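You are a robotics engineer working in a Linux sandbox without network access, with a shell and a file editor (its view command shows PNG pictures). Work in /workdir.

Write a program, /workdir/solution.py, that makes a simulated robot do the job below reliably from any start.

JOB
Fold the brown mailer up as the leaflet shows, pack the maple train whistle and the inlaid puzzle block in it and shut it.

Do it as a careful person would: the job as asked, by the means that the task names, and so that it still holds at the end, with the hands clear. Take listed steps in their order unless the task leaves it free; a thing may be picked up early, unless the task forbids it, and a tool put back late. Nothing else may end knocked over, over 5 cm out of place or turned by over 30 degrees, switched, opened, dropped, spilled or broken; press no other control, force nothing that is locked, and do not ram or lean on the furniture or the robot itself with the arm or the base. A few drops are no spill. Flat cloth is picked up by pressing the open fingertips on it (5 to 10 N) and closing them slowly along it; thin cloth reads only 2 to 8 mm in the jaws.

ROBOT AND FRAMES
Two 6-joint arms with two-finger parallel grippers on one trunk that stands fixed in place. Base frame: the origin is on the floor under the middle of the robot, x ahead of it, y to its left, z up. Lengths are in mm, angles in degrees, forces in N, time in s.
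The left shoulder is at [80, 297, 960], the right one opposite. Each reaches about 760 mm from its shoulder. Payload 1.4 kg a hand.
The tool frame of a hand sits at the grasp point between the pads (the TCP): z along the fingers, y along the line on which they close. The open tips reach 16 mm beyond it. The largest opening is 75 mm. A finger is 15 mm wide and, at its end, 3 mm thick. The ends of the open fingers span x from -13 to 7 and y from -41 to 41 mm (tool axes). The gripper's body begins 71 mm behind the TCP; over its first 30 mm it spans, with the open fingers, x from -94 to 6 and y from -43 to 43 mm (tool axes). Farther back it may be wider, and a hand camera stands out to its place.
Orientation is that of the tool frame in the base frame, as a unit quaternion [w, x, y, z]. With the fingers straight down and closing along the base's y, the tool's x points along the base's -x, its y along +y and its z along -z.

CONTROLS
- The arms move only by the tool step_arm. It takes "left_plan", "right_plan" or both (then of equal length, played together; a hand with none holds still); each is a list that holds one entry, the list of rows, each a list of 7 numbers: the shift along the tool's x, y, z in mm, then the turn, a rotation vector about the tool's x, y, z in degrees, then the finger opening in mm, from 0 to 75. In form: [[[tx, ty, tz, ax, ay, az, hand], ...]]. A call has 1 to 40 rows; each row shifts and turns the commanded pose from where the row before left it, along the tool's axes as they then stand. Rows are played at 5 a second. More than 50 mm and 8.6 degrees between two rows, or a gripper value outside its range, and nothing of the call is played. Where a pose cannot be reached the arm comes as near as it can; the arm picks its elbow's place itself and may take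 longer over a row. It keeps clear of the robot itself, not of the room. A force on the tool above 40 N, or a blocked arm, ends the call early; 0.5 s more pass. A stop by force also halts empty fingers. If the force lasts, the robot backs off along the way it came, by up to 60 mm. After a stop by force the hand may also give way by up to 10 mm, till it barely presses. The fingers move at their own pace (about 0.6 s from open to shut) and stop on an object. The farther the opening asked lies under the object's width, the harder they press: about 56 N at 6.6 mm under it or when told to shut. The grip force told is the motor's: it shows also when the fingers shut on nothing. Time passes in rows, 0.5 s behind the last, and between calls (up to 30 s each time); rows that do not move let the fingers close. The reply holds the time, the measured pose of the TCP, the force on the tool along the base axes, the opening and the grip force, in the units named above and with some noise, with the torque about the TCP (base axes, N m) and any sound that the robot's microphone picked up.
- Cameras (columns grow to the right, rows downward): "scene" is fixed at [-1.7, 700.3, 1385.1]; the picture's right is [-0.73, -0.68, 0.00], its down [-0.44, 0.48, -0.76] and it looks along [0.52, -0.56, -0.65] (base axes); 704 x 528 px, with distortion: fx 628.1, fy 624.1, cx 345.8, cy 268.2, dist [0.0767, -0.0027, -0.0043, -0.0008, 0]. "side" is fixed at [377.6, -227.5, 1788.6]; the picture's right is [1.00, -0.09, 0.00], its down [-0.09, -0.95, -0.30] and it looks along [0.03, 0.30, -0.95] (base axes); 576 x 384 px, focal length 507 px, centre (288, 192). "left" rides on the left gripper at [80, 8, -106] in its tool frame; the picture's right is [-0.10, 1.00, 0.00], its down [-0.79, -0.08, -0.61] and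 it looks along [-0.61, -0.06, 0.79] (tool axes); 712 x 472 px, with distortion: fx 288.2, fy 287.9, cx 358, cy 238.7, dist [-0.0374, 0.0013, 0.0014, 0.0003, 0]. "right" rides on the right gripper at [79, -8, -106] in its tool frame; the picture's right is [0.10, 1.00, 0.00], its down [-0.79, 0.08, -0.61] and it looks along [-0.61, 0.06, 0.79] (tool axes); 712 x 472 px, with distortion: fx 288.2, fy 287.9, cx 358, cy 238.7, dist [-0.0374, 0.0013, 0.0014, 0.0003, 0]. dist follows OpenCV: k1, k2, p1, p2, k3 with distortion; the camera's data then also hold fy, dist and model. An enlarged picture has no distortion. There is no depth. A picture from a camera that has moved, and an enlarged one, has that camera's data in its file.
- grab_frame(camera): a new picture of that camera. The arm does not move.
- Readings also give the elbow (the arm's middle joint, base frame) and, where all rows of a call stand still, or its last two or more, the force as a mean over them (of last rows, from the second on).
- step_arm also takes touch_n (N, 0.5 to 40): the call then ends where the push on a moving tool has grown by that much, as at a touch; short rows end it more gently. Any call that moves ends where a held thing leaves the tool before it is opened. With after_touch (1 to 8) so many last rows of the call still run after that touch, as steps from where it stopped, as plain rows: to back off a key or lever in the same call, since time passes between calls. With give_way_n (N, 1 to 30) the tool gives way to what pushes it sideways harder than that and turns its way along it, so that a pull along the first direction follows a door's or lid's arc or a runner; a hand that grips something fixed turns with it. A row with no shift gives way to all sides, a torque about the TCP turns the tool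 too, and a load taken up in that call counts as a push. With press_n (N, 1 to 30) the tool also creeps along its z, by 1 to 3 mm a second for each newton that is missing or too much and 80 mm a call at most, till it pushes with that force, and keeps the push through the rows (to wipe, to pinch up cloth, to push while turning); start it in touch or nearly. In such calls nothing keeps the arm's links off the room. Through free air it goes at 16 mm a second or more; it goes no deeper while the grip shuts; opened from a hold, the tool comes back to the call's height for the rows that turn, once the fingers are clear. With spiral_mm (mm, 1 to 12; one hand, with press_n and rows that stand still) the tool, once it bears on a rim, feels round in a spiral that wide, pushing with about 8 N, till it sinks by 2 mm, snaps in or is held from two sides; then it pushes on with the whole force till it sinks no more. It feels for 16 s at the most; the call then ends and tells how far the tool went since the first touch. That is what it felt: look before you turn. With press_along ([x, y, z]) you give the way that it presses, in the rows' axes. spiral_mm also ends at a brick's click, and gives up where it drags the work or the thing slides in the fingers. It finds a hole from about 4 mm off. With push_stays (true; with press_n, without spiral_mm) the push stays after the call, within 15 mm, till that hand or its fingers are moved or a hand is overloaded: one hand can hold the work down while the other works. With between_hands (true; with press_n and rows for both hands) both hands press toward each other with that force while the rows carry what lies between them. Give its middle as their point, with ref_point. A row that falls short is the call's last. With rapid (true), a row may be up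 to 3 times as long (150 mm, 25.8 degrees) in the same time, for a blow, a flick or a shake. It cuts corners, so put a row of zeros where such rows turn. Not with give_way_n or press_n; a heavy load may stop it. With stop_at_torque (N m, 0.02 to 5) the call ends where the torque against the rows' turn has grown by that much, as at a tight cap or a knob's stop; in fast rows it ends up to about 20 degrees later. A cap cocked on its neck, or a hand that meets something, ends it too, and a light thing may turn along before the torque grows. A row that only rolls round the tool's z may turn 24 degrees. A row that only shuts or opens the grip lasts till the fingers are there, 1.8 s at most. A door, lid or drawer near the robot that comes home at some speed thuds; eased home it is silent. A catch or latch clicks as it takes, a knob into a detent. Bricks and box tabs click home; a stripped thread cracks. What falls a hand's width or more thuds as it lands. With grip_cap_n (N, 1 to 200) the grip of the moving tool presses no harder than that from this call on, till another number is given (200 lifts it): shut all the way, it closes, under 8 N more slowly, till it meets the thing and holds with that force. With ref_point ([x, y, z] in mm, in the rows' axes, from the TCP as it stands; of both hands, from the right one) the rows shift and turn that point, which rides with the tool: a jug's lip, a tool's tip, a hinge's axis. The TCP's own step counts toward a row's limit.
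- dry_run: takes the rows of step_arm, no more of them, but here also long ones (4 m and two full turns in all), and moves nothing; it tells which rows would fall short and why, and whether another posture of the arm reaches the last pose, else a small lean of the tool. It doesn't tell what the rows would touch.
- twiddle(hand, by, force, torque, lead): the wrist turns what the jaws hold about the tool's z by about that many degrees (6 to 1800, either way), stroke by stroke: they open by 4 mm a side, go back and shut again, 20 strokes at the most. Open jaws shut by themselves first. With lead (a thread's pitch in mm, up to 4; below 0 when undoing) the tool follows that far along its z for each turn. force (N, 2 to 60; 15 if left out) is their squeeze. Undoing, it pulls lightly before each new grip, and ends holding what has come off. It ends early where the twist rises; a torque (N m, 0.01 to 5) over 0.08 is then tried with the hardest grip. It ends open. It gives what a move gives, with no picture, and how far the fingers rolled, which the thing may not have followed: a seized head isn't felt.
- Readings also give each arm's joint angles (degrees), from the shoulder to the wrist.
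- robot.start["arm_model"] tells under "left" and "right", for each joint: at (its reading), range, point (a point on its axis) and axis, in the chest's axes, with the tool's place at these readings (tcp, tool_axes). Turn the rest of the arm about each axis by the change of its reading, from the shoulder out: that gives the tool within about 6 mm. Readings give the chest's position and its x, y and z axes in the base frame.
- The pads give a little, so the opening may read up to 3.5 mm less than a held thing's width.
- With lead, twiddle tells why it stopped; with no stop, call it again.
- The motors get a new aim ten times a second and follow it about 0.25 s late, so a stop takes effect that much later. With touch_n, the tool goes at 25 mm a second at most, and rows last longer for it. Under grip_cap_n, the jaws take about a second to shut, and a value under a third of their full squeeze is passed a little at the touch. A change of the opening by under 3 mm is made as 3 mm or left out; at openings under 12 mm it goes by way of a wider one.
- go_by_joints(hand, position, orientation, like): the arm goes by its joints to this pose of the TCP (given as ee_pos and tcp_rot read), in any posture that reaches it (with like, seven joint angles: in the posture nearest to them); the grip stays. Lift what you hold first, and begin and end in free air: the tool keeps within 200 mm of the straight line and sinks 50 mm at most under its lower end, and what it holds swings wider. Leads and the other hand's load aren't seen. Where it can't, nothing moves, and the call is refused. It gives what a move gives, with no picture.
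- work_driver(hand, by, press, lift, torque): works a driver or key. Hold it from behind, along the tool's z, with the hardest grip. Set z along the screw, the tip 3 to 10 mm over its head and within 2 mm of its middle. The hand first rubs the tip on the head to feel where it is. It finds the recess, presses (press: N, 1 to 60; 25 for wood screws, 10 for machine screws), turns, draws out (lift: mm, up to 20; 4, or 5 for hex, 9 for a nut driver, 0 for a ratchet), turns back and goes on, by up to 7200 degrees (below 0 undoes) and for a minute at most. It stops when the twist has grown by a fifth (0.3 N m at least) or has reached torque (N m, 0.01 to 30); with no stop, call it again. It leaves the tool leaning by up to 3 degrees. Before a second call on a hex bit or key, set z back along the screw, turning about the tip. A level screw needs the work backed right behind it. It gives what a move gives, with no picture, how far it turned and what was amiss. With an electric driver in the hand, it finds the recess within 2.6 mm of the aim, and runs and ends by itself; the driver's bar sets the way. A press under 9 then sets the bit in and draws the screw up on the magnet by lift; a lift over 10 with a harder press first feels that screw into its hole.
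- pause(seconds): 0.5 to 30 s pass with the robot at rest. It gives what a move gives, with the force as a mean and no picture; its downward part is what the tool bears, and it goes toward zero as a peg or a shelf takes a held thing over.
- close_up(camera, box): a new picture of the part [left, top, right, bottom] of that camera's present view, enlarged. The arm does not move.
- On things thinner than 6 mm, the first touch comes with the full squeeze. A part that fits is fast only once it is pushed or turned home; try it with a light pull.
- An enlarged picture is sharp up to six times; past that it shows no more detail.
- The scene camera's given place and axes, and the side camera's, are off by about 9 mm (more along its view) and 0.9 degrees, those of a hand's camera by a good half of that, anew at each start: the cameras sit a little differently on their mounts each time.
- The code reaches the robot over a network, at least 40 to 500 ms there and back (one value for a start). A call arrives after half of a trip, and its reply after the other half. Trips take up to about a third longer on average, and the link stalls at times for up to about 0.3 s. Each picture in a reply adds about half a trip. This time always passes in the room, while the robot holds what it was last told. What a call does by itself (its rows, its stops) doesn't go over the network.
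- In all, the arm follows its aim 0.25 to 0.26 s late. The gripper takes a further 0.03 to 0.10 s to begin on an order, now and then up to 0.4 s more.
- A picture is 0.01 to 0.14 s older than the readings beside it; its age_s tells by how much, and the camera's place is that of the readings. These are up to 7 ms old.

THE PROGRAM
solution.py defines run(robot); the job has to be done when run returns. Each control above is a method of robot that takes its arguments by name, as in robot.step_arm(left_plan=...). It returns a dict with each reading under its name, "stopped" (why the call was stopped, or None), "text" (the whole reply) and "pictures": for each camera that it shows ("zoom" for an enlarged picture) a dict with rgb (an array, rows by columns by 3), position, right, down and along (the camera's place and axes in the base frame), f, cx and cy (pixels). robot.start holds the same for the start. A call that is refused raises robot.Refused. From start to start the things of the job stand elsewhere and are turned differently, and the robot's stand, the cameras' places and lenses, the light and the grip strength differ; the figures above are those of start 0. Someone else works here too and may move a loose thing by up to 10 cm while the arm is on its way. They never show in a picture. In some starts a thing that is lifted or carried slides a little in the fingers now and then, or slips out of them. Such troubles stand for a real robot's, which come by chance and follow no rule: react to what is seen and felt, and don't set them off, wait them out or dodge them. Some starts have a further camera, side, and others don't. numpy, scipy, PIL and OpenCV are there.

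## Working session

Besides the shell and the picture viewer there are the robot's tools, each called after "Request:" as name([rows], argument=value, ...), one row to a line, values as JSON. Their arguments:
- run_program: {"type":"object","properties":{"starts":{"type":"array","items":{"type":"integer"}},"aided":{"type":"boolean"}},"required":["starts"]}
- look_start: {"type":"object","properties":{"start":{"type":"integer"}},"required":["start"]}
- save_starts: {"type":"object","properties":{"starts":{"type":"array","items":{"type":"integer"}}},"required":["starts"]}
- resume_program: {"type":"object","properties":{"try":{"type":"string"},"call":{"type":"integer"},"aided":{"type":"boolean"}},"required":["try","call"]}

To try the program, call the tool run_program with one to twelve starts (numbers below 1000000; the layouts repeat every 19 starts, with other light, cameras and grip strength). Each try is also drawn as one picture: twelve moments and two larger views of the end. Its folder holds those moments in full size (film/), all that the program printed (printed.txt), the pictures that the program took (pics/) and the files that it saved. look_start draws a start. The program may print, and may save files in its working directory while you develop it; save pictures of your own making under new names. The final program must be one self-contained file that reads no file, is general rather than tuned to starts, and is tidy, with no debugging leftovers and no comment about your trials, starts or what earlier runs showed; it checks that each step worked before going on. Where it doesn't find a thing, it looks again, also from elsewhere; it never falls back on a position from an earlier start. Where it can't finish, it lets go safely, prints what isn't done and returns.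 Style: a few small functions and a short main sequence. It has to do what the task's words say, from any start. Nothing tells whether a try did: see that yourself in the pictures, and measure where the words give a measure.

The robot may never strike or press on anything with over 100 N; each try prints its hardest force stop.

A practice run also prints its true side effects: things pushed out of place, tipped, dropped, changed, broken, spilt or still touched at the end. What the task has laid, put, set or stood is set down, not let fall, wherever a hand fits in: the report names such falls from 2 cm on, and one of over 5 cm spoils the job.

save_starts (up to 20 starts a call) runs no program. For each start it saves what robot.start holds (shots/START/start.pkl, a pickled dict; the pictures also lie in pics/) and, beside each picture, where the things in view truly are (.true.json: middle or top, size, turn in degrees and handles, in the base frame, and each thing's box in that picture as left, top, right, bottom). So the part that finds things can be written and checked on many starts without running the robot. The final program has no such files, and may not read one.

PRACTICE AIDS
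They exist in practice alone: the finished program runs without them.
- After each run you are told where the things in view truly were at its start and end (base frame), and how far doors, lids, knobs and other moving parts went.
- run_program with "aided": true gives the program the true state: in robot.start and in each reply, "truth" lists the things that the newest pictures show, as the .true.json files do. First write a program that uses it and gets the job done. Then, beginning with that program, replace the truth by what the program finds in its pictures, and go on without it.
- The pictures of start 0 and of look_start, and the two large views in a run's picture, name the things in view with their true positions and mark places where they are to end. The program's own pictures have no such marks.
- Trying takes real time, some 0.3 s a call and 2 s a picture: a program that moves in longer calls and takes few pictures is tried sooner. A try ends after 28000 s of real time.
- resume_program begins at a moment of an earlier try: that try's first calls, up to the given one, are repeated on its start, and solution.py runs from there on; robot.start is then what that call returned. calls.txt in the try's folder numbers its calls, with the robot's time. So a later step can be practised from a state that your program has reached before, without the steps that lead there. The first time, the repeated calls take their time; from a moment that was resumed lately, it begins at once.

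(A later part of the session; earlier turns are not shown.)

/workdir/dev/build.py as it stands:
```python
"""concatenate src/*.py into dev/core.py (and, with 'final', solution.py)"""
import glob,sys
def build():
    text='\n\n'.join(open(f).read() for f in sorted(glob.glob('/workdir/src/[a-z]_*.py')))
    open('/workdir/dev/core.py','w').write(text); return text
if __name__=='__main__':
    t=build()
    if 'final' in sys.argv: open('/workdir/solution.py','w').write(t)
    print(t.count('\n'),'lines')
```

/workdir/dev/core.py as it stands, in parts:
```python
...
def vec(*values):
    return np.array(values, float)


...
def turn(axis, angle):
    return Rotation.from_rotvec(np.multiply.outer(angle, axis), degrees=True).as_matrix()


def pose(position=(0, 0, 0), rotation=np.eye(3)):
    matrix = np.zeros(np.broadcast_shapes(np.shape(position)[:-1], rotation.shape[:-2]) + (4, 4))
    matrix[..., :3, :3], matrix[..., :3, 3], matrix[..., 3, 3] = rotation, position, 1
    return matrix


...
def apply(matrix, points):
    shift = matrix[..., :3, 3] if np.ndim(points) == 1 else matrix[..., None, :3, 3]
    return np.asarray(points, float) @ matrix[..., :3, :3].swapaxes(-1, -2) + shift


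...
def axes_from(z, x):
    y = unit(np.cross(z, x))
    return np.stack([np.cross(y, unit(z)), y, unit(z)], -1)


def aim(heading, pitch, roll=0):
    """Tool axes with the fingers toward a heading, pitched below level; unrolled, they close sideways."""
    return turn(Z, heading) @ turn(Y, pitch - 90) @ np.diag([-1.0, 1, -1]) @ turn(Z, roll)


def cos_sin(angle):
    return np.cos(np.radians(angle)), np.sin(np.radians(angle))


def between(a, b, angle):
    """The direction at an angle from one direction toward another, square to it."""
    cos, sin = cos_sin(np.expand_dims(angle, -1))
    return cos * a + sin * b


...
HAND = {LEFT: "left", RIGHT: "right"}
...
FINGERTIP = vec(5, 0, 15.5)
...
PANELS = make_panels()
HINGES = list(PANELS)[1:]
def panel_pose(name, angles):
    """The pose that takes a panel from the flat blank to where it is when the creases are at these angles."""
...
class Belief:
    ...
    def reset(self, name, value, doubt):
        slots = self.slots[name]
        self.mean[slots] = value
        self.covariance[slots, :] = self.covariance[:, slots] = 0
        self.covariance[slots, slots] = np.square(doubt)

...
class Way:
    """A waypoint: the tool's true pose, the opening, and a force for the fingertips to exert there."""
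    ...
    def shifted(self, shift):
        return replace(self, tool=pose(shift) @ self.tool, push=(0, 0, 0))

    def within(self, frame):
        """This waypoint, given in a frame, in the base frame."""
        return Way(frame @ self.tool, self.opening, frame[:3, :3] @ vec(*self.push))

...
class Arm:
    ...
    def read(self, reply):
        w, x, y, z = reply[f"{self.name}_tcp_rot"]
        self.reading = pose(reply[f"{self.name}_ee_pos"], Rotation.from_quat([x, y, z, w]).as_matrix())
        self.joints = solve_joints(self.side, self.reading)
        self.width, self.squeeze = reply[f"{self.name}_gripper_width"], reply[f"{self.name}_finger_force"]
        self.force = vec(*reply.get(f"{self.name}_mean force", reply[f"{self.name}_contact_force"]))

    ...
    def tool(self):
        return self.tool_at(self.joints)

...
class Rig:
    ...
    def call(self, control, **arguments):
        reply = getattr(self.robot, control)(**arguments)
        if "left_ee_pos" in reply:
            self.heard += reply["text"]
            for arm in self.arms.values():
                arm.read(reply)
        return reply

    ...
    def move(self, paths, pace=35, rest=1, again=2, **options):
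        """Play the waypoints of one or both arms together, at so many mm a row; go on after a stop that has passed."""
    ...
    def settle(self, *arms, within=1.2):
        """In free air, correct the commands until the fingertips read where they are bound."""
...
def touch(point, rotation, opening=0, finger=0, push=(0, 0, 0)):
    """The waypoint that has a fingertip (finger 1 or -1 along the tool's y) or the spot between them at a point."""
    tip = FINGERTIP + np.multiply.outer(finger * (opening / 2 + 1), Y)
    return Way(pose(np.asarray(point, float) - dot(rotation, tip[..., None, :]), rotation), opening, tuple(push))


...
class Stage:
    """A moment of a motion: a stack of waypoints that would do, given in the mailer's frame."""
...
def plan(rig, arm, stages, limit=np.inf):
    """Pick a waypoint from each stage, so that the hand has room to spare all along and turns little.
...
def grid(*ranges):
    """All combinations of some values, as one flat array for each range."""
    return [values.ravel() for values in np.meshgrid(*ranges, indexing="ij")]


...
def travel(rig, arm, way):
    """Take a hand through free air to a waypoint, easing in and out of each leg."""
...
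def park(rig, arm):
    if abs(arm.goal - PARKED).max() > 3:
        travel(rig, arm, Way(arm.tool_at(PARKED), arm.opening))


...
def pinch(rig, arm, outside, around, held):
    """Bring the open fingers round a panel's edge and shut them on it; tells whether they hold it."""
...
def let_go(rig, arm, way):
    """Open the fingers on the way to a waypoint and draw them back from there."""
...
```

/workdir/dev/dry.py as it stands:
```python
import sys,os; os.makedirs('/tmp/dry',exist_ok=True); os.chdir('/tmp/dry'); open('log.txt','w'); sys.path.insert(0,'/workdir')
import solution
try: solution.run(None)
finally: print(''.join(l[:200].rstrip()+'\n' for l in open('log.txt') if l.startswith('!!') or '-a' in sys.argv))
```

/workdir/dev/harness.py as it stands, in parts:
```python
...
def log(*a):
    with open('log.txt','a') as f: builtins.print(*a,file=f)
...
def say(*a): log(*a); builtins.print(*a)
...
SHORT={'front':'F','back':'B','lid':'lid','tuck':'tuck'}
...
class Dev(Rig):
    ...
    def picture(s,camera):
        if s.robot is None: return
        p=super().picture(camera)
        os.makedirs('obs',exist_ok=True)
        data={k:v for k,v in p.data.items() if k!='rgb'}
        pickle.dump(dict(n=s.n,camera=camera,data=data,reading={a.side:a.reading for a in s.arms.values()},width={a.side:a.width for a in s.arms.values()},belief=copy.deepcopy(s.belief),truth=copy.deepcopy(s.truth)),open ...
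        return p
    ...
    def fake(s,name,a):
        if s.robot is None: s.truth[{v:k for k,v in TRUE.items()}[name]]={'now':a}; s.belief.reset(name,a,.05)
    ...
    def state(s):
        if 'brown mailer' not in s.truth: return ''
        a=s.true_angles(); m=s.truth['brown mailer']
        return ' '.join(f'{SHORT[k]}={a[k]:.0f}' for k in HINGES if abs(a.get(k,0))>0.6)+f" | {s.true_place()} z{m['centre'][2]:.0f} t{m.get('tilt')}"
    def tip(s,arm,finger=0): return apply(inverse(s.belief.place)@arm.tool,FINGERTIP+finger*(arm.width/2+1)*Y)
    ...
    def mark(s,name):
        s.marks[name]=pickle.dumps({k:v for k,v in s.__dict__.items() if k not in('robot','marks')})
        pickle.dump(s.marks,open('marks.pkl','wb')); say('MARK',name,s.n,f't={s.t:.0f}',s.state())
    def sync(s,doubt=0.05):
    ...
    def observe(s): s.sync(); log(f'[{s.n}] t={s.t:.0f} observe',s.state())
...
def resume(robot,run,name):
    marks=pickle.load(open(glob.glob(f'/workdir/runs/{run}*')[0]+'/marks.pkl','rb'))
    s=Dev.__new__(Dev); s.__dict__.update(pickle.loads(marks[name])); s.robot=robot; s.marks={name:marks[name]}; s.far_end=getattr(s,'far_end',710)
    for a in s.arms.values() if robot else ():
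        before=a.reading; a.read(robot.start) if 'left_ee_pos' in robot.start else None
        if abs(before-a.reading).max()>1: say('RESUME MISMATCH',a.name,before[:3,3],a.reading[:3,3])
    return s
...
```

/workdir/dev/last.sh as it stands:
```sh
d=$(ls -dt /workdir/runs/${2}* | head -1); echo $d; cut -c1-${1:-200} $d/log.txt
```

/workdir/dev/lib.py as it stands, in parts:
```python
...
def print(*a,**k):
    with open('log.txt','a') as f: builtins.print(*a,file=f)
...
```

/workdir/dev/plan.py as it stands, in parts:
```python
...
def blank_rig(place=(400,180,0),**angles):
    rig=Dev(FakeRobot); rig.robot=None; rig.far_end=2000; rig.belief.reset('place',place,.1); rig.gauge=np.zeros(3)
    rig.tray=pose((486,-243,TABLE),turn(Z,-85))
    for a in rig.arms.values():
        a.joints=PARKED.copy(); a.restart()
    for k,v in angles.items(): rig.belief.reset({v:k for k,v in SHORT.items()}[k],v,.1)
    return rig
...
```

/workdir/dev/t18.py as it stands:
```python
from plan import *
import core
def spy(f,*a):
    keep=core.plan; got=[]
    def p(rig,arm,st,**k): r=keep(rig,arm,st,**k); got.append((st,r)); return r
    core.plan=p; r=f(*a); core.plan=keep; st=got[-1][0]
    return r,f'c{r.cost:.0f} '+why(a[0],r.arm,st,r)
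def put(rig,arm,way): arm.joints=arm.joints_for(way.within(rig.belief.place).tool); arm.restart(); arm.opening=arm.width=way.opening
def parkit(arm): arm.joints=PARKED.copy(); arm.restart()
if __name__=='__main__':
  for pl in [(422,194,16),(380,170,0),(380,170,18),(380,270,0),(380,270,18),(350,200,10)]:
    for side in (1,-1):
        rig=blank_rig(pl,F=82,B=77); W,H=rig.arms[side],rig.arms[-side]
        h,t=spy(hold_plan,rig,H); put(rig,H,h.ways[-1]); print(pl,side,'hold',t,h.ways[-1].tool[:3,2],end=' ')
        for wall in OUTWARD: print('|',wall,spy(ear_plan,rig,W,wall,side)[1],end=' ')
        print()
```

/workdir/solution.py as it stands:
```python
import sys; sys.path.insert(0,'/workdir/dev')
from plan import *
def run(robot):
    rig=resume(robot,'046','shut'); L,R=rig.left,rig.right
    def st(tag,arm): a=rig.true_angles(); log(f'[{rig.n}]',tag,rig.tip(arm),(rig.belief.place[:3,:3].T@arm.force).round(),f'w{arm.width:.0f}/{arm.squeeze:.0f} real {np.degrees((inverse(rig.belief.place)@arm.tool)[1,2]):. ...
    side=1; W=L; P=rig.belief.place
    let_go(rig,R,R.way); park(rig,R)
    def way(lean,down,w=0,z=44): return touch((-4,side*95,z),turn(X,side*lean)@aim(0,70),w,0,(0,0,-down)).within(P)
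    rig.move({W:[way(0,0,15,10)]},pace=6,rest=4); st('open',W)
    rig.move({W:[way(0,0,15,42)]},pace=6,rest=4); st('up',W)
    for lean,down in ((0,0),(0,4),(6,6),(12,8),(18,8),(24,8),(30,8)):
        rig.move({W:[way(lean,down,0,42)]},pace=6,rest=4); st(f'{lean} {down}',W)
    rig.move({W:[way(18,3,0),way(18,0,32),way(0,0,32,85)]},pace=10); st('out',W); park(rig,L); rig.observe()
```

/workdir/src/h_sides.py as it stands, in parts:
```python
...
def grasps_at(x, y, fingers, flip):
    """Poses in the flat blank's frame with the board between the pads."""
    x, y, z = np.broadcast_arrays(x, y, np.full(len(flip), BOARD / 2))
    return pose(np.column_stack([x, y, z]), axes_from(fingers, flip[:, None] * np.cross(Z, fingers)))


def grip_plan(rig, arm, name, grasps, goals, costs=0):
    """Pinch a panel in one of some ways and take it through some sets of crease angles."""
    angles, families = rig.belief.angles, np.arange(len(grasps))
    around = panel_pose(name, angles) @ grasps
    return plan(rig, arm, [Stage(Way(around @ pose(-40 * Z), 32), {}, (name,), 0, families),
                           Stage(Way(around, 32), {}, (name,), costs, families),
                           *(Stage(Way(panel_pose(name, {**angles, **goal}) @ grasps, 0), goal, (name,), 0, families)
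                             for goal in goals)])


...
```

```bash
cd /workdir; sh dev/last.sh 150 039 | grep -v come | head -90; cat runs/039*/solution.py
```

```text
/workdir/runs/039_start9
[27] t=67 observe  | [409. 166.   8.] z741 t0
[31] caught l[ 85.5 123.2   1.5] F[-2  3 14] w60/7 Lb=1 | [409. 170.   8.] z742 t0
[32] leant l[ 85.2 107.4  23.9] F[-1  3 11] w50/8 Lb=55 | [409. 166.   8.] z742 t0
[34] t=90 observe Lb=24 | [408. 165.   9.] z742 t0
[40] around l[ 83.9 118.9  23.7] F[ 3  2 -2] w32/0 Lb=24 | [408. 165.   9.] z742 t0
[41] shut l[ 84.8 121.1  19.4] F[2 1 0] w2/53 Lb=29 | [409. 163.   8.] z742 t0
[42] dragged l[ 57.9 138.6  19.8] F[2 0 0] w2/53 Lb=29 | [399. 166.  17.] z742 t0
[44] away l[ 43.8 174.7  40.9] F[ 0 -1 -1] w32/0 Lb=25 | [399. 166.  17.] z742 t0
[45] t=115 observe Lb=25 | [399. 166.  17.] z742 t0
left [-0.3 13.7 27.7 41.7 55.7 69.7] 7.065706326453768 [ 4.  2. 17. 25. 25. 25. 15. -4.]
[50] around l[ 80.5 121.7  19.8] F[ 4  3 -1] w32/0 Lb=25 | [399. 166.  17.] z742 t0
[51] shut l[ 81.2 117.4  21.1] F[4 1 0] w2/53 Lb=38 | [402. 166.  17.] z742 t0
[52] fold l[ 71.5 115.2  27.3] F[ 6  1 -1] w2/53 B=11 Lb=50 | [398. 166.  18.] z742 t0
[53] fold l[ 61.4 111.1  33.1] F[3 0 2] w2/53 B=25 Lb=59 | [397. 164.  19.] z741 t0
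[54] fold l[ 52.1 106.3  35.9] F[3 0 1] w2/53 B=39 Lb=69 | [397. 164.  19.] z741 t0
[55] fold l[ 43.8 103.   34.7] F[1 0 3] w2/52 B=53 Lb=74 | [398. 164.  18.] z742 t0
[56] fold l[38.3 98.8 31.7] F[1 1 4] w2/53 B=68 Lb=79 | [401. 163.  18.] z741 t0
[58] back l[ 47.4 102.4  35.6] F[-1 -1  0] w2/53 B=55 Lb=74 | [401. 163.  18.] z741 t0
[60] away l[ 35.6 120.1  75.3] F[ 3 -1 -2] w32/0 B=33 Lb=45 | [395. 150.  23.] z741 t0
[61] t=168 observe B=33 Lb=45 | [395. 150.  23.] z741 t0
left [ 48.2  62.2  76.2  90.2 104.2 118.2 132.2 145. ] 15.541123092034844 [1. 5. 4. 4. 4. 6. 7. 8. 8. 8.]
[64] around l[ 76.1 103.9  37.5] F[0 0 2] w32/0 B=33 Lb=44 | [395. 150.  23.] z741 t0
[65] shut l[ 78.6 113.3  30.4] F[-2 -1  2] w2/53 B=47 lid=1 Lb=7 | [389. 145.  21.] z741 t0
[66] fold l[ 73.  113.7  33.6] F[2 0 2] w2/53 B=60 lid=1 Lb=3 | [389. 145.  21.] z742 t0
[67] fold l[ 67.7 112.3  35.4] F[3 0 2] w2/53 B=74 lid=1 Lb=-6 | [389. 145.  21.] z742 t0
[68] fold l[ 63.8 111.1  37. ] F[3 1 0] w2/53 B=88 lid=1 Lb=-15 | [389. 145.  20.] z741 t0
[69] fold l[ 54.2 109.6  38.9] F[3 1 0] w2/53 B=103 lid=1 Lb=-21 | [389. 143.  21.] z742 t0
[70] fold l[ 43.6 108.4  37.9] F[1 0 1] w2/53 B=116 lid=1 Lb=-28 | [388. 140.  22.] z741 t0
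[71] fold l[ 35.  108.1  35.5] F[1 1 3] w2/53 B=130 lid=1 Lb=-28 | [389. 140.  23.] z741 t0
[72] fold l[ 29.2 106.3  32.8] F[0 2 6] w2/53 F=1 B=141 lid=1 Lb=-27 Rb=-6 | [391. 138.  23.] z742 t1
[74] back l[ 55.4 108.4  38.8] F[-2 -1  3] w2/53 F=1 B=104 lid=1 Lb=-24 Rb=-1 | [393. 140.  22.] z741 t0
[76] away l[ 75.7 140.4  68.4] F[ 0  0 -1] w32/0 F=1 B=84 lid=1 Lb=-5 Rb=-1 | [393. 140.  22.] z741 t0
[77] t=229 observe F=1 B=84 lid=1 Lb=-5 Rb=-1 | [393. 140.  22.] z741 t0
MARK B 77 t=229 F=1 B=84 lid=1 Lb=-5 Rb=-1 | [393. 140.  22.] z741 t0
[77] t=229 observe F=1 B=84 lid=1 Lb=-5 Rb=-1 | [393. 140.  22.] z741 t0
[82] caught l[ -81.6 -122.4    4.2] F[-2  0 11] w56/4 B=83 lid=1 Lb=-5 Rf=2 Rb=-1 | [393. 138.  22.] z742 t0
[83] leant l[-81.3 -93.    6.2] F[ 0 -2  6] w0/0 B=81 lid=1 Lb=-5 Rb=-1 | [393. 141.  22.] z741 t0
[85] t=258 observe B=80 lid=1 Lb=-5 Rb=-1 | [394. 145.  21.] z742 t0
[92] caught l[ -80.8 -122.8    4.1] F[ 2 -4 11] w56/7 B=80 Lb=-5 Rf=2 Rb=-1 | [394. 143.  21.] z742 t0
[93] leant l[ -80.7 -102.2   15.6] F[ 1 -1  9] w27/0 B=80 Lb=-5 Rf=8 Rb=-1 | [394. 146.  21.] z742 t0
[95] t=288 observe B=79 Lb=-5 Rf=8 Rb=-1 | [394. 148.  20.] z741 t0
[102] caught l[ -82.  -120.7    4. ] F[ 1 -4 10] w58/6 B=79 Lb=-5 Rf=9 Rb=-1 | [394. 147.  20.] z742 t0
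[103] leant l[ -81.4 -104.8   25.3] F[ 0 -4 10] w50/4 B=79 Lb=-5 Rf=62 Rb=-1 | [394. 150.  20.] z742 t0
[105] t=317 observe B=79 Lb=-5 Rf=28 Rb=-1 | [394. 152.  19.] z742 t0
[111] around r[ -91.1 -122.4   21.9] F[ 1 -1  1] w32/0 B=79 Lb=-5 Rf=28 Rb=-1 | [394. 152.  19.] z742 t0
[112] shut r[ -90.8 -124.5   17.8] F[-3  1  2] w2/53 B=78 Lb=-5 Rf=30 Rb=-1 | [395. 154.  19.] z742 t0
[113] dragged r[ -81.3 -107.8   17.7] F[ 0 -1  1] w2/53 F=1 B=78 Lb=-5 Rf=29 Rb=-1 | [403. 170.  17.] z741 t0
[115] away r[ -82.9 -146.7   37.9] F[ 0  0 -1] w32/0 F=1 B=78 Lb=-5 Rf=29 Rb=-1 | [403. 170.  17.] z741 t0
[116] t=343 observe F=1 B=78 Lb=-5 Rf=29 Rb=-1 | [403. 170.  17.] z741 t0
right [  0.9  14.9  28.9  42.9  56.9  70.9  84.9  98.9 112.9 126.9] 15.745524212962266 [-5.  1.  3. 14. 14. 14. 14. 14. 14. 11.  6. -5.]
!! platform 117 right 3
!! platform 118 right 3
!! platform 119 right 3
!! platform 120 right 3
!! platform 121 right 3
[122] around r[ -80.6 -107.    37.8] F[-1 -1  2] w32/0 F=1 B=78 Lb=-5 Rf=31 Rb=-1 | [415. 191.  19.] z743 t2
[123] shut r[ -80.1 -108.8   33.3] F[1 0 0] w2/53 F=-1 B=76 LO=1 Lb=-5 Rf=38 Rb=-1 | [410. 195.  21.] z745 t2
[124] fold r[ -74.6 -112.4   33.3] F[-1 -1  0] w2/53 F=11 B=76 Lb=-5 Rf=34 Rb=-1 | [407. 195.  21.] z743 t1
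[125] fold r[ -64.5 -113.1   42.7] F[0 1 0] w2/53 F=19 B=76 Lb=-5 Rf=27 Rb=-1 | [409. 199.  22.] z746 t4
[126] fold r[ -57.3 -114.6   43.5] F[-3 -1  3] w2/53 F=33 B=76 Lb=-5 Rf=21 Rb=-1 | [410. 200.  23.] z745 t3
[127] fold r[ -50.7 -116.4   42.4] F[-3 -1  2] w2/53 F=48 B=76 Lb=-5 RO=1 Rf=16 Rb=-1 | [409. 200.  23.] z745 t2
[128] fold r[ -45.  -116.4   41.1] F[-5  0  3] w2/53 F=62 B=76 Lb=-5 RO=2 Rf=11 Rb=-1 | [410. 200.  22.] z745 t2
[129] fold r[ -39.9 -115.9   40.9] F[-5  0  3] w2/53 F=77 B=76 Lb=-5 RO=2 Rf=5 Rb=-1 | [410. 200.  22.] z747 t3
[130] fold r[ -36.6 -115.3   41.6] F[-4  0  4] w2/53 F=90 B=76 Lb=-5 RO=2 RT=2 Rf=-5 Rb=-1 | [412. 202.  22.] z750 t4
[131] fold r[ -29.2 -113.1   42.1] F[-4  0  4] w2/53 F=103 B=76 Lb=-5 RO=2 RT=3 Rf=-8 Rb=-1 | [416. 205.  20.] z753 t5
[132] fold r[ -25.6 -113.2   30.8] F[-1  0  2] w2/53 F=116 B=76 Lb=-5 RO=2 RT=1 Rf=-6 Rb=-1 | [438. 204.  12.] z745 t2
[134] back r[ -43.5 -112.4   47.8] F[1 0 2] w2/53 F=96 B=77 Lb=-5 RO=2 RT=4 Rb=-1 | [405. 195.  16.] z756 t6
[136] away r[ -55.8 -143.2   75.6] F[ 1  1 -1] w33/0 F=70 B=77 Lb=-5 RO=1 RT=1 Rf=11 Rb=-1 | [420. 195.  15.] z741 t0
[137] t=409 observe F=70 B=77 Lb=-4 RO=1 RT=1 Rf=11 Rb=-1 | [420. 195.  15.] z741 t0
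left [ 70.2  84.2  98.2 112.2 126.2 145. ] 3.4137481184285825 [ 8. 10. 10. 17. 19. 19. 19.  3.]
[139] around l[-70.2 122.8  24.6] F[-1  0  1] w32/0 F=70 B=77 Lb=-4 RO=1 RT=1 Rf=11 Rb=-1 | [420. 195.  15.] z741 t0
[140] shut l[-70.5 123.1  23.9] F[0 1 3] w2/52 F=71 B=76 Lf=-6 Lb=-4 RT=1 Rf=11 Rb=-1 | [420. 195.  15.] z742 t0
[141] fold l[-67.9 122.9  25. ] F[0 2 4] w2/53 F=85 B=76 Lf=-10 Lb=-4 RT=1 Rf=11 Rb=-1 | [420. 195.  16.] z742 t0
[142] fold l[-66.1 121.   26.6] F[-4 -1  2] w2/53 F=99 B=76 Lf=-14 Lb=-4 RT=1 Rf=11 Rb=-1 | [420. 194.  16.] z741 t0
[143] fold l[-57.5 119.9  27.4] F[-2 -1  2] w2/53 F=112 B=76 Lf=-20 Lb=-4 RO=-3 RT=1 Rf=11 Rb=-1 | [424. 194.  15.] z743 t1
[144] fold l[-49.9 119.3  28.3] F[-1  0  2] w2/53 F=124 B=76 LO=1 Lf=-25 Lb=-4 RO=-2 RT=1 Rf=5 Rb=-1 | [426. 194.  15.] z742 t1
[145] fold l[-42.7 117.7  32.4] F[-4 -1  5] w2/53 F=140 B=76 LO=1 Lf=-28 Lb=-4 RO=-2 RT=1 Rf=-4 Rb=-1 | [428. 194.  15.] z745 t3
[147] back l[-62.3 122.1  27.1] F[2 0 0] w2/54 F=98 B=77 Lf=-14 Lb=-4 RT=1 Rf=-4 Rb=-1 | [422. 194.  16.] z742 t0
[149] away l[-76.1 158.6  55.4] F[-2 -2  1] w32/0 F=85 B=77 Lf=-14 Lb=-4 RT=1 Rf=-4 Rb=-1 | [422. 194.  16.] z741 t0
[150] t=471 observe F=85 B=77 Lf=-14 Lb=-4 RT=1 Rf=-4 Rb=-1 | [422. 194.  16.] z741 t0
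MARK F 150 t=471 F=85 B=77 Lf=-14 Lb=-4 RT=1 Rf=-4 Rb=-1 | [422. 194.  16.] z741 t0
import sys; sys.path.insert(0,'/workdir/dev')
from plan import *
def run(robot):
    rig=resume(robot,'020','cal'); L,R=rig.left,rig.right
    raise_wall(rig,'back',(400,170,18)); rig.mark('B')
    raise_wall(rig,'front',(400,170,18)); rig.mark('F')
```

```bash
cd /workdir
cat > src/j_lid.py <<'E'
# ---------------------------------------------------------------- the lid

def crease_frame(name, angles):
    """A frame on a panel's crease that rides with its parent: x toward the unfolded panel, z the way that it folds."""
    panel = PANELS[name]
    return panel_pose(panel.parent, angles) @ pose(panel.hinge, axes_from(Z, np.cross(panel.axis, Z)))


def clamp_plan(rig, arm):
    """Pinch the lid itself, reaching across its unfolded wing."""
    slant, flip, along = grid(range(0, 56, 5), (1, -1), (170, 185, 200))
    grasps = grasps_at(along, arm.side * 80, -between(arm.side * Y, X, slant), flip)
    return grip_plan(rig, arm, "lid", grasps, [{}], ((slant - 30) / 40) ** 2, (f"{arm.name} wing",))


def roll_plan(rig, arm, name, spots, radius, moment):
    """One fingertip bends a flap of the lid over, the other comes round behind the lid, and they shut on both."""
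    tilt, flip, along = grid(range(-40, 41, 10), (1, -1), spots)
    fingers = -between(X, Y, tilt)
    rotation, crease = axes_from(fingers, flip[:, None] * np.cross(Z, fingers)), crease_frame(name, rig.belief.angles)
    families, start = np.arange(len(tilt)), rig.belief[name]

    def stage(fold, opening, back=0, press=0):
        outward = between(-Z, X, fold)
        tips = radius * between(X, Z, fold) + 2 * outward + np.outer(along, Y) - back * fingers
        ways = touch(tips, rotation, opening, flip, -press * outward).within(crease)
        return Stage(ways, {name: np.clip(fold, start, 175)}, (name, "lid") if fold > 100 else (name,), (tilt / 60) ** 2, families)

    def span(fold):
        return radius * cos_sin(max(fold, 90))[1] + np.interp(fold, (90, 150), (12, 6))

    bending = [stage(fold, span(fold), 0, moment / radius * min(1, fold / 60) * (fold < 140)) for fold in range(20, 150, 25)]
    return plan(rig, arm, [stage(start - 25, 32, 45), stage(start - 25, 32), *bending, stage(176, 0)])
E
python3 - <<'E'
s=open('/workdir/src/h_sides.py').read()
s=s.replace('''def grip_plan(rig, arm, name, grasps, goals, costs=0):''','''def grip_plan(rig, arm, name, grasps, goals, costs=0, also=()):''')
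s=s.replace('''{}, (name,), 0, families),
                           Stage(Way(around, 32), {}, (name,), costs, families),''','''{}, (name, *also), 0, families),
                           Stage(Way(around, 32), {}, (name, *also), costs, families),''')
s=s.replace('''goal, (name,), 0, families)''','''goal, (name, *also), 0, families)''')
open('/workdir/src/h_sides.py','w').write(s)
E
cat > dev/t23.py <<'E'
from t18 import *
BOX=dict(F=89,B=89,LO=90,LT=90,LI=90,RO=90,RT=90,RI=90,Lf=90,Lb=90,Rf=90,Rb=90)
def wing_spots(side): return -side*(vec(178,190))
if __name__=='__main__':
  for pl in eval(sys.argv[1]):
    for first in (1,-1):
        rig=blank_rig(pl,**BOX); rig.tray=pose((0,-900,0)); A,B=rig.arms[first],rig.arms[-first]
        c,t=spy(clamp_plan,rig,A); put(rig,A,c.ways[-1]); print(pl,first,'clamp',t,end=' ')
        r,t=spy(roll_plan,rig,B,'tuck',-first*vec(0,20,40),38,200); print('| tuck',t,end=' '); rig.belief.reset('tuck',102,.1)
        r,t=spy(roll_plan,rig,B,f'{B.name} wing',wing_spots(B.side),35,60); print('| wing',t,end=' '); rig.belief.reset(f'{B.name} wing',175,.1); put(rig,B,r.ways[-1])
        r,t=spy(roll_plan,rig,A,f'{A.name} wing',wing_spots(A.side),35,60); print('| wing',t,flush=True)
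E
cd dev; python3 build.py; python3 - <<'E'
from t23 import *
for n in ('left wing','right wing','tuck'): print(n,crease_frame(n,{k:0 for k in HINGES}).round(1)[:3].tolist())
E
python3 t23.py "[(380,130,0),(380,60,0),(380,0,0),(420,130,0),(340,130,0)]"
```

```text
1207 lines
left wing [[0.0, 1.0, 0.0, 0.0], [-1.0, 0.0, 0.0, 87.7], [0.0, 0.0, 1.0, 1.5]]
right wing [[0.0, -1.0, 0.0, 0.0], [1.0, 0.0, 0.0, -87.7], [0.0, 0.0, 1.0, 1.5]]
tuck [[-1.0, 0.0, 0.0, 233.7], [0.0, -1.0, 0.0, 0.0], [0.0, 0.0, 1.0, 1.5]]
(380, 130, 0) 1 clamp c0 14j4 24j5 23B | tuck c198238 -126tabl -125tabl -128tabl -129tabl -130tabl -130tabl -130tabl -130tabl -123tabl | wing c198238 -230tabl -230tabl -233tabl -233tabl -233tabl -232tabl -231tabl -229tabl -224tabl | wing c198238 -267tabl -269tabl -268tabl -268tabl -268tabl -269tabl -269tabl -269tabl -270tabl
(380, 130, 0) -1 clamp c0 19j5 19tuck 9tuck | tuck c198238 -122tabl -122tabl -122tabl -122tabl -122tabl -123tabl -107tabl -95tabl -87tabl | wing c198238 -267tabl -269tabl -268tabl -268tabl -268tabl -269tabl -269tabl -269tabl -270tabl | wing c198238 -230tabl -230tabl -233tabl -233tabl -233tabl -232tabl -231tabl -229tabl -224tabl
(380, 60, 0) 1 clamp c0 22j5 22j5 22j5 | tuck c198238 -122tabl -122tabl -122tabl -122tabl -122tabl -122tabl -122tabl -122tabl -122tabl | wing c198238 -229tabl -228tabl -231tabl -232tabl -232tabl -231tabl -230tabl -227tabl -221tabl | wing c198238 -265tabl -266tabl -266tabl -265tabl -266tabl -266tabl -267tabl -267tabl -268tabl
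(380, 60, 0) -1 clamp c0 12j5 15j5 9tuck | tuck c198238 -122tabl -122tabl -122tabl -122tabl -122tabl -122tabl -122tabl -122tabl -122tabl | wing c198238 -265tabl -266tabl -266tabl -265tabl -266tabl -266tabl -267tabl -267tabl -268tabl | wing c198238 -229tabl -228tabl -231tabl -232tabl -232tabl -231tabl -230tabl -227tabl -221tabl
(380, 0, 0) 1 clamp c0 15j6 7j6 7j6 | tuck c198238 -122tabl -122tabl -122tabl -122tabl -122tabl -122tabl -107tabl -94tabl -86tabl | wing c198238 -228tabl -226tabl -230tabl -230tabl -230tabl -230tabl -228tabl -225tabl -219tabl | wing c198238 -263tabl -264tabl -263tabl -263tabl -263tabl -264tabl -264tabl -265tabl -265tabl
(380, 0, 0) -1 clamp c0 15j6 7j6 7j6 | tuck c198238 -122tabl -122tabl -122tabl -122tabl -122tabl -122tabl -122tabl -122tabl -122tabl | wing c198238 -263tabl -264tabl -263tabl -263tabl -263tabl -264tabl -264tabl -265tabl -265tabl | wing c198238 -228tabl -226tabl -230tabl -230tabl -230tabl -230tabl -228tabl -225tabl -219tabl
(420, 130, 0) 1 clamp c0 12j4 23j4 23j4 | tuck c198238 -122tabl -122tabl -123tabl -125tabl -126tabl -126tabl -126tabl -115tabl -108tabl | wing c198238 -229tabl -229tabl -232tabl -232tabl -232tabl -232tabl -230tabl -227tabl -222tabl | wing c198238 -268tabl -269tabl -269tabl -269tabl -269tabl -269tabl -270tabl -270tabl -270tabl
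(420, 130, 0) -1 clamp c0 17j5 19tuck 9tuck | tuck c198238 -122tabl -122tabl -122tabl -122tabl -122tabl -122tabl -122tabl -122tabl -122tabl | wing c198238 -268tabl -269tabl -269tabl -269tabl -269tabl -269tabl -270tabl -270tabl -270tabl | wing c198238 -229tabl -229tabl -232tabl -232tabl -232tabl -232tabl -230tabl -227tabl -222tabl
(340, 130, 0) 1 clamp c0 18j4 24j5 23B | tuck c198238 -130tabl -130tabl -132tabl -133tabl -134tabl -135tabl -135tabl -134tabl -134tabl | wing c198238 -231tabl -231tabl -233tabl -233tabl -234tabl -233tabl -232tabl -230tabl -225tabl | wing c198238 -266tabl -268tabl -267tabl -267tabl -267tabl -267tabl -268tabl -269tabl -269tabl
(340, 130, 0) -1 clamp c0 21j5 19tuck 9tuck | tuck c198238 -122tabl -122tabl -122tabl -148tabl -140tabl -124tabl -108tabl -95tabl -87tabl | wing c198238 -266tabl -268tabl -267tabl -267tabl -267tabl -267tabl -268tabl -269tabl -269tabl | wing c198238 -231tabl -231tabl -233tabl -233tabl -234tabl -233tabl -232tabl -230tabl -225tabl
```

```bash
cd /workdir; sed -i 's/axes_from(Z, np.cross(panel.axis, Z)))$/axes_from(Z, np.cross(Z, panel.axis)))/' src/j_lid.py; cd dev; python3 build.py; python3 t23.py "[(380,130,0),(380,60,0),(380,0,0),(420,130,0),(340,130,0)]"
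```

```text
1207 lines
(380, 130, 0) 1 clamp c0 14j4 24j5 23B | tuck c1680 -11j6 -13j6 -15j6 -16j6 -16j6 -17j6 -17j6 -16j6 -16j6 | wing c2 4j5 9tabl 7j4 5j4 4j4 5j4 6j4 7j4 5tuck | wing c5 1j4 13j4 15j4 18j4 17lid 9lid 23tuck 14tuck 11tuck
(380, 130, 0) -1 clamp c0 19j5 19tuck 9tuck | tuck c5 0j4 12j4 14j4 18j4 18lid 9lid 28LW 15LW 7LW | wing c5 1j4 13j4 15j4 18j4 17lid 9lid 23tuck 14tuck 11tuck | wing c2 4j5 9tabl 7j4 5j4 4j4 5j4 6j4 7j4 5tuck
(380, 60, 0) 1 clamp c0 22j5 22j5 22j5 | tuck c5 6j3 13j3 22j4 27j4 18lid 9lid 18RW 7RW 2RW | wing c6 2j5 5j5 5j5 7j5 8j5 9lid 11tuck -1tuck -4tuck | wing c2 1j4 14j5 14j5 14j5 13j5 9lid 12j5 12j5 12j5
(380, 60, 0) -1 clamp c0 12j5 15j5 9tuck | tuck c4 6j4 17j4 20j4 24j4 18lid 9lid 28LW 15LW 7LW | wing c2 1j4 14j5 14j5 14j5 13j5 9lid 12j5 12j5 12j5 | wing c6 2j5 5j5 5j5 7j5 8j5 9lid 11tuck -1tuck -4tuck
(380, 0, 0) 1 clamp c0 15j6 7j6 7j6 | tuck c4 8j4 18j4 22j4 27j4 18lid 9lid 26RW 14RW 8RW | wing c3 22j5 22j5 22j5 21j6 17j6 9lid 8j6 5j6 3j6 | wing c3 22j5 22j5 22j5 21j6 17j6 9lid 8j6 5j6 3j6
(380, 0, 0) -1 clamp c0 15j6 7j6 7j6 | tuck c4 8j4 18j4 22j4 27j4 18lid 9lid 26LW 14LW 8LW | wing c3 22j5 22j5 22j5 21j6 17j6 9lid 8j6 5j6 3j6 | wing c3 22j5 22j5 22j5 21j6 17j6 9lid 8j6 5j6 3j6
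(420, 130, 0) 1 clamp c0 12j4 23j4 23j4 | tuck c962 -9j6 -12j6 -13j6 -14j6 -15j6 -15j6 -15j6 -15j6 -14j6 | wing c1 3j5 8j5 8j5 9tabl 9tabl 9lid 9tabl 9tuck 5tuck | wing c19 -8j4 5j4 8j4 12j4 16j4 9lid 23tuck 14tuck 11tuck
(420, 130, 0) -1 clamp c0 17j5 19tuck 9tuck | tuck c47 -7j4 5j4 9j4 13j4 16j6 8lid 7LW 0LW -10LW | wing c19 -8j4 5j4 8j4 12j4 16j4 9lid 23tuck 14tuck 11tuck | wing c1 3j5 8j5 8j5 9tabl 9tabl 9lid 9tabl 9tuck 5tuck
(340, 130, 0) 1 clamp c0 18j4 24j5 23B | tuck c5 11j3 14j3 23j3 30j3 18lid 9lid 18RW 7RW 2RW | wing c5 9j5 14j5 15j5 17j5 17lid 9lid 11tuck -1tuck -3tuck | wing c4 -2j4 11j4 12j4 15j4 17lid 9lid 25j5 23tuck 21tuck
(340, 130, 0) -1 clamp c0 21j5 19tuck 9tuck | tuck c3 2j4 13j4 15j4 18j4 18lid 9lid 30j4 27LW 27LW | wing c4 -2j4 11j4 12j4 15j4 17lid 9lid 25j5 23tuck 21tuck | wing c5 9j5 14j5 15j5 17j5 17lid 9lid 11tuck -1tuck -3tuck
```

```bash
cd /workdir; cat >> src/j_lid.py <<'E'


def roll(rig, arm, name, spots, radius, moment):
    """Fold a flap of the lid flat and keep it squeezed."""
    found = roll_plan(rig, arm, name, spots, radius, moment)
    log("roll", name, np.round(found.spares), found.cost)
    outside, *ways, shut = (way.within(rig.belief.place) for way in found.ways)
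    travel(rig, arm, outside)
    rig.settle(arm)
    for way in ways:
        rig.move({arm: [way]}, pace=10)
        rig.st("roll", arm)
    rig.move({arm: [shut]}, pace=6, rest=4)
    rig.call("pause", seconds=25)
    rig.st("flat", arm)


def unroll(rig, arm, name):
    """Open the fingers that squeeze a flap, so that it springs back clear of them."""
    held = arm.way
    toward = np.sign(held.tool[:3, 1] @ (rig.belief.place @ crease_frame(name, rig.belief.angles))[:3, 2]) * held.tool[:3, 1]
    opened = replace(held.shifted(22 * toward), opening=65)
    rig.move({arm: [opened, opened.shifted(-35 * held.tool[:3, 2]), opened.shifted(-70 * held.tool[:3, 2])]}, pace=8)
    rig.st("unrolled", arm)


def close_plan(rig, arm):
    """The open fingers ride on the corner of lid and tuck, keeping the tuck bent in till it is inside the front wall."""
    tilt, flip, along = grid(range(-30, 31, 10), (1, -1), (-25, 0, 25))

    def stage(lid, swing, opening, tip, finger, back=0, press=0):
        fingers = turn(Y, swing) @ -between(X, Y, tilt).T
        rotation = axes_from(fingers.T, flip[:, None] * np.cross(turn(Y, swing) @ Z, fingers.T))
        angles = {**rig.belief.angles, "lid": lid, "tuck": 100}
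        crease = crease_frame("tuck", angles)
        ways = touch(tip + np.outer(along, Y), rotation, opening, finger * flip).within(crease)
        ways = Way(pose(back * Z) @ ways.tool, opening, (0, 0, -press))
        return Stage(ways, angles, ("tuck", "lid"), (tilt / 40) ** 2 + (along / 40) ** 2, np.arange(len(tilt)))

    start = rig.belief["lid"]
    on_tuck, on_lid = 33 * between(X, Z, 122) + 2 * between(-Z, X, 122), vec(-36, 0, -1.5)
    return plan(rig, arm, [stage(start, start, 50, on_tuck, 1, 75), stage(start, start, 44, on_tuck, 1, 10),
                           *(stage(lid, np.interp(lid, (0, 30, 70), (0, 22, 42)), 36, on_tuck, 1, press=2)
                             for lid in np.linspace(start, 70, 8)),
                           stage(72, 66, 44, on_lid, -1, press=2), stage(78, 78, 50, on_lid, -1, press=3),
                           stage(90, 90, 50, on_lid, -1, press=12), stage(90, 90, 50, on_lid, -1, 60)])
E
cd dev; python3 build.py; cat > t24.py <<'E'
from t23 import *
for pl in [(380,130,0),(380,60,0),(410,130,0),(350,130,0)]:
    for side in (1,-1):
        rig=blank_rig(pl,**BOX,LW=100,RW=100,tuck=102); rig.tray=pose((0,-900,0))
        r,t=spy(close_plan,rig,rig.arms[side]); print(pl,side,t)
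for w in r.ways: print(apply(w.tool,FINGERTIP),w.tool[:3,2],w.opening)
E
python3 t24.py
```

```text
1253 lines
(380, 130, 0) 1 c5 1j4 17j4 20j4 27j4 34j4 36LW 29LW 22LW 26LW 14F 20F 18F 8F 37j4
(380, 130, 0) -1 c1277 -21j3 -13j3 -1j3 18j3 30RW 35RW 35RW 30RW 25RW 14F 19F 18F 7F 43j4
(380, 60, 0) 1 c6 -1j4 16j4 19j4 26j4 34j4 36LW 29LW 22LW 26LW 14F 20F 18F 8F 38j4
(380, 60, 0) -1 c18 -3j3 22j4 25j4 34j4 30RW 35RW 35RW 30RW 25RW 14F 19F 18F 7F 47j4
(410, 130, 0) 1 c6 3j4 13j6 9LW 8LW 12j6 11j6 10j6 8LW 6LW 9j6 10j6 10j6 7F 10j6
(410, 130, 0) -1 c3568 -21j3 -21j3 -21j3 0j3 19j3 31j3 35RW 30RW 25RW 14F 19F 18F 7F 38j3
(350, 130, 0) 1 c3 -0j4 15j4 18j4 24j4 30j4 33RW 37LW 28LW 29LW 14F 20F 19F 8F 33j4
(350, 130, 0) -1 c1196 -21j3 -3j3 4j3 20j3 31j3 32RW 27RW 26RW 28RW 14F 19F 18F 7F 45j4
[ 58.7   0.  235.4] [-0.   0.5 -0.9] 50
[ 55.7   0.  170.5] [-0.   0.5 -0.9] 44
[ 51.7   0.  160.6] [-0.   0.5 -0.9] 36
[ 34.8   0.  155.2] [ 0.   0.5 -0.9] 36
[ 19.1   0.  147. ] [ 0.1  0.5 -0.9] 36
[  5.2   0.  136.1] [ 0.1  0.5 -0.9] 36
[ -6.6   0.  123.9] [ 0.2  0.5 -0.8] 36
[-16.    0.  109.8] [ 0.3  0.5 -0.8] 36
[-22.7   0.   94.3] [ 0.3  0.5 -0.8] 36
[-26.4   0.   78. ] [ 0.4  0.5 -0.8] 36
[-37.5   0.   86.1] [ 0.1  0.5 -0.9] 44
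[-43.    0.   80.6] [-0.   0.5 -0.9] 50
[-45.3   0.   64.1] [-0.   0.5 -0.9] 50
[-45.3   0.  124.1] [-0.   0.5 -0.9] 50
```

```bash
cd /workdir; cat >> src/j_lid.py <<'E'


def close_lid(rig, arm):
    found = close_plan(rig, arm)
    log("close", np.round(found.spares), found.cost)
    above, *ways = (way.within(rig.belief.place) for way in found.ways)
    travel(rig, arm, above)
    rig.settle(arm)
    for way in ways:
        rig.move({arm: [way]}, pace=8, rest=2)
        rig.st("close", arm)


def fold_lid_flaps(rig):
    first, second = rig.right, rig.left
    found = clamp_plan(rig, first)
    pinch(rig, first, *(way.within(rig.belief.place) for way in found.ways))
    rig.observe()
    roll(rig, second, "tuck", second.side * vec(0, 20, 40), 38, 200)
    unroll(rig, second, "tuck")
    rig.fake("tuck", 102)
    rig.observe()
    rig.mark("tuck")
    roll(rig, second, f"{second.name} wing", -second.side * vec(178, 190), 35, 60)
    let_go(rig, first, first.way)
    rig.observe()
    roll(rig, first, f"{first.name} wing", -first.side * vec(178, 190), 35, 60)
    for arm in (second, first):
        unroll(rig, arm, f"{arm.name} wing")
        rig.fake(f"{arm.name} wing", 100)
        rig.observe()
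        park(rig, arm)
    rig.observe()
E
cd dev; python3 build.py; cd ..; python3 - <<'E'
s=open('dev/harness.py').read()
s=s.replace("""        return ' '.join(f'{SHORT[k]}={a[k]:.0f}' for k in HINGES if abs(a.get(k,0))>0.6)""","""        box=[k for k in HINGES if k not in('lid','tuck') and 'wing' not in k]
        if all(abs(a.get(k,0)-90)<5 for k in box): a={k:v for k,v in a.items() if k not in box}
        for side in HAND.values():
            mine=[k for k in box if k.startswith(side)]
            if all(abs(a.get(k,0)-90)<5 for k in mine): a={k:v for k,v in a.items() if k not in mine}
        return ' '.join(f'{SHORT[k]}={a[k]:.0f}' for k in HINGES if abs(a.get(k,0))>2.5)""")
s=s.replace("say('MARK',name,s.n,f't={s.t:.0f}',s.state())","log('MARK',name,s.n,f't={s.t:.0f}',s.state())")
open('dev/harness.py','w').write(s)
E
cat > solution.py <<'E'
import sys; sys.path.insert(0,'/workdir/dev')
from plan import *
def run(robot):
    rig=resume(robot,'052','open'); L,R=rig.left,rig.right
    fold_lid_flaps(rig); rig.picture('scene'); rig.mark('flaps')
    close_lid(rig,L); park(rig,L); rig.call('pause',seconds=20); rig.observe(); rig.picture('scene'); rig.mark('closed')
E
python3 dev/dry.py -a | grep -v '^\['
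```

```text
1286 lines
roll tuck [-2. 10. 12. 16. 18.  9. 28. 27. 27.] 4.39103345504019
MARK tuck 332 t=1007 tuck=102 | [383. 134.   1.] z741 t0
roll left wing [ 4. 15. 17. 20. 17.  9. 23. 14. 11.] 4.40623645365572
roll right wing [-1.  9.  9. 11. 12.  9. 10.  3. -1.] 3.652561892157108
MARK flaps 359 t=1007 tuck=102 LW=100 RW=100 | [383. 134.   1.] z741 t0
close [-2. 14. 16. 24. 30. 33. 37. 28. 28. 13. 19. 18.  8. 34.] 4.105602258026567
MARK closed 376 t=1007 tuck=102 LW=100 RW=100 | [383. 134.   1.] z741 t0
```

Request:
resume_program(try="052_start9", call=315, aided=true)

```text
start 9: the program ran to its end; ended at 1266 s after 74 calls; force stops 0; side effects: none; picture: runs/055_start9/film.png
truly, at the start (base frame, mm): brown mailer middle [409.0, 166.0, 741.0], turned -82.0 degrees; maple train whistle middle [441.0, -247.0, 752.0], turned -82.0 degrees; brown mailer inside top [413.0, 167.0, 743.0], turned -82.0 degrees; inlaid puzzle block middle [528.0, -239.0, 752.0], turned -89.0 degrees; brown mailer front wall middle [322.0, 154.0, 741.0], turned to 0.0 degrees (shut 90.0, open 0.0); brown mailer right front ear middle [340.0, 34.0, 741.0], turned to -0.0 degrees (shut 90.0, open 0.0); brown mailer left front ear middle [305.0, 274.0, 741.0], turned to -0.0 degrees (shut 90.0, open 0.0); brown mailer right outer wall middle [427.0, 40.0, 741.0], turned to -0.0 degrees (shut 90.0, open 0.0); brown mailer right wall top middle [432.0, 7.0, 741.0], turned to 0.0 degrees (shut 90.0, open 0.0); brown mailer left outer wall middle [390.0, 293.0, 741.0], turned to -0.0 degrees (shut 90.0, open 0.0); brown mailer back wall middle [497.0, 179.0, 741.0], turned to -0.0 degrees (shut 90.0, open 0.0); brown mailer right inner wall middle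 [437.0, -25.0, 741.0], turned to 0.0 degrees (shut 90.0, open 0.0); brown mailer left wall top middle [386.0, 326.0, 741.0], turned to 0.0 degrees (shut 90.0, open 0.0); brown mailer right back ear middle [513.0, 59.0, 741.0], turned to 0.0 degrees (shut 90.0, open 0.0); brown mailer left inner wall middle [381.0, 357.0, 741.0], turned to 0.0 degrees (shut 90.0, open 0.0); brown mailer left back ear middle [478.0, 299.0, 741.0], turned to 0.0 degrees (shut 90.0, open 0.0)
truly, at the end (base frame, mm): brown mailer middle [300.0, 123.0, 741.0], turned -100.0 degrees; maple train whistle middle [441.0, -247.0, 752.0], turned -82.0 degrees; brown mailer inside top [304.0, 122.0, 743.0], turned -100.0 degrees; inlaid puzzle block middle [528.0, -239.0, 752.0], turned -89.0 degrees; brown mailer left lid wing middle [336.0, 227.0, 842.0], turned to -5.1 degrees (shut 90.0, open 0.0); brown mailer left wall top middle [316.0, 217.0, 800.0], turned to 93.5 degrees (shut 90.0, open 0.0); brown mailer tuck flap middle [272.0, 127.0, 905.0], turned to -36.6 degrees (shut 90.0, open 0.0); brown mailer left outer wall middle [317.0, 220.0, 771.0], turned to 89.5 degrees (shut 90.0, open 0.0); brown mailer left inner wall middle [315.0, 213.0, 771.0], turned to 85.8 degrees (shut 90.0, open 0.0); brown mailer lid middle [318.0, 120.0, 840.0], turned to 47.3 degrees (shut 90.0, open 0.0); brown mailer front wall middle [242.0, 132.0, 771.0], turned to 89.2 degrees (shut 90.0, open 0.0); brown mailer back wall middle [359.0, 113.0, 771.0], turned to 89.5 degrees (shut 90.0, open 0.0); order tray middle [486.0, -243.0, 746.0], turned -85.0 degrees
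truly, parts that move: brown mailer front wall turns from 90 (shut) to 0 (open) degrees: 0 at the start, 0 to 90.1 on the way, 89.2 at the end; brown mailer right front ear turns from 90 (shut) to 0 (open) degrees: -0 at the start, -0 to -0 on the way, -0 at the end; brown mailer left front ear turns from 90 (shut) to 0 (open) degrees: -0 at the start, -0 to -0 on the way, -0 at the end; brown mailer right outer wall turns from 90 (shut) to 0 (open) degrees: -0 at the start, -0 to 90.4 on the way, 89.5 at the end; brown mailer right wall top turns from 90 (shut) to 0 (open) degrees: 0 at the start, 0 to 94 on the way, 93.4 at the end; brown mailer left outer wall turns from 90 (shut) to 0 (open) degrees: -0 at the start, -0 to 90.4 on the way, 89.5 at the end; brown mailer back wall turns from 90 (shut) to 0 (open) degrees: -0 at the start, -0 to 91.3 on the way, 89.5 at the end; brown mailer right inner wall turns from 90 (shut) to 0 (open) degrees: 0 at the start, 0 to 103.1 on the way, 85.8 at the end
```

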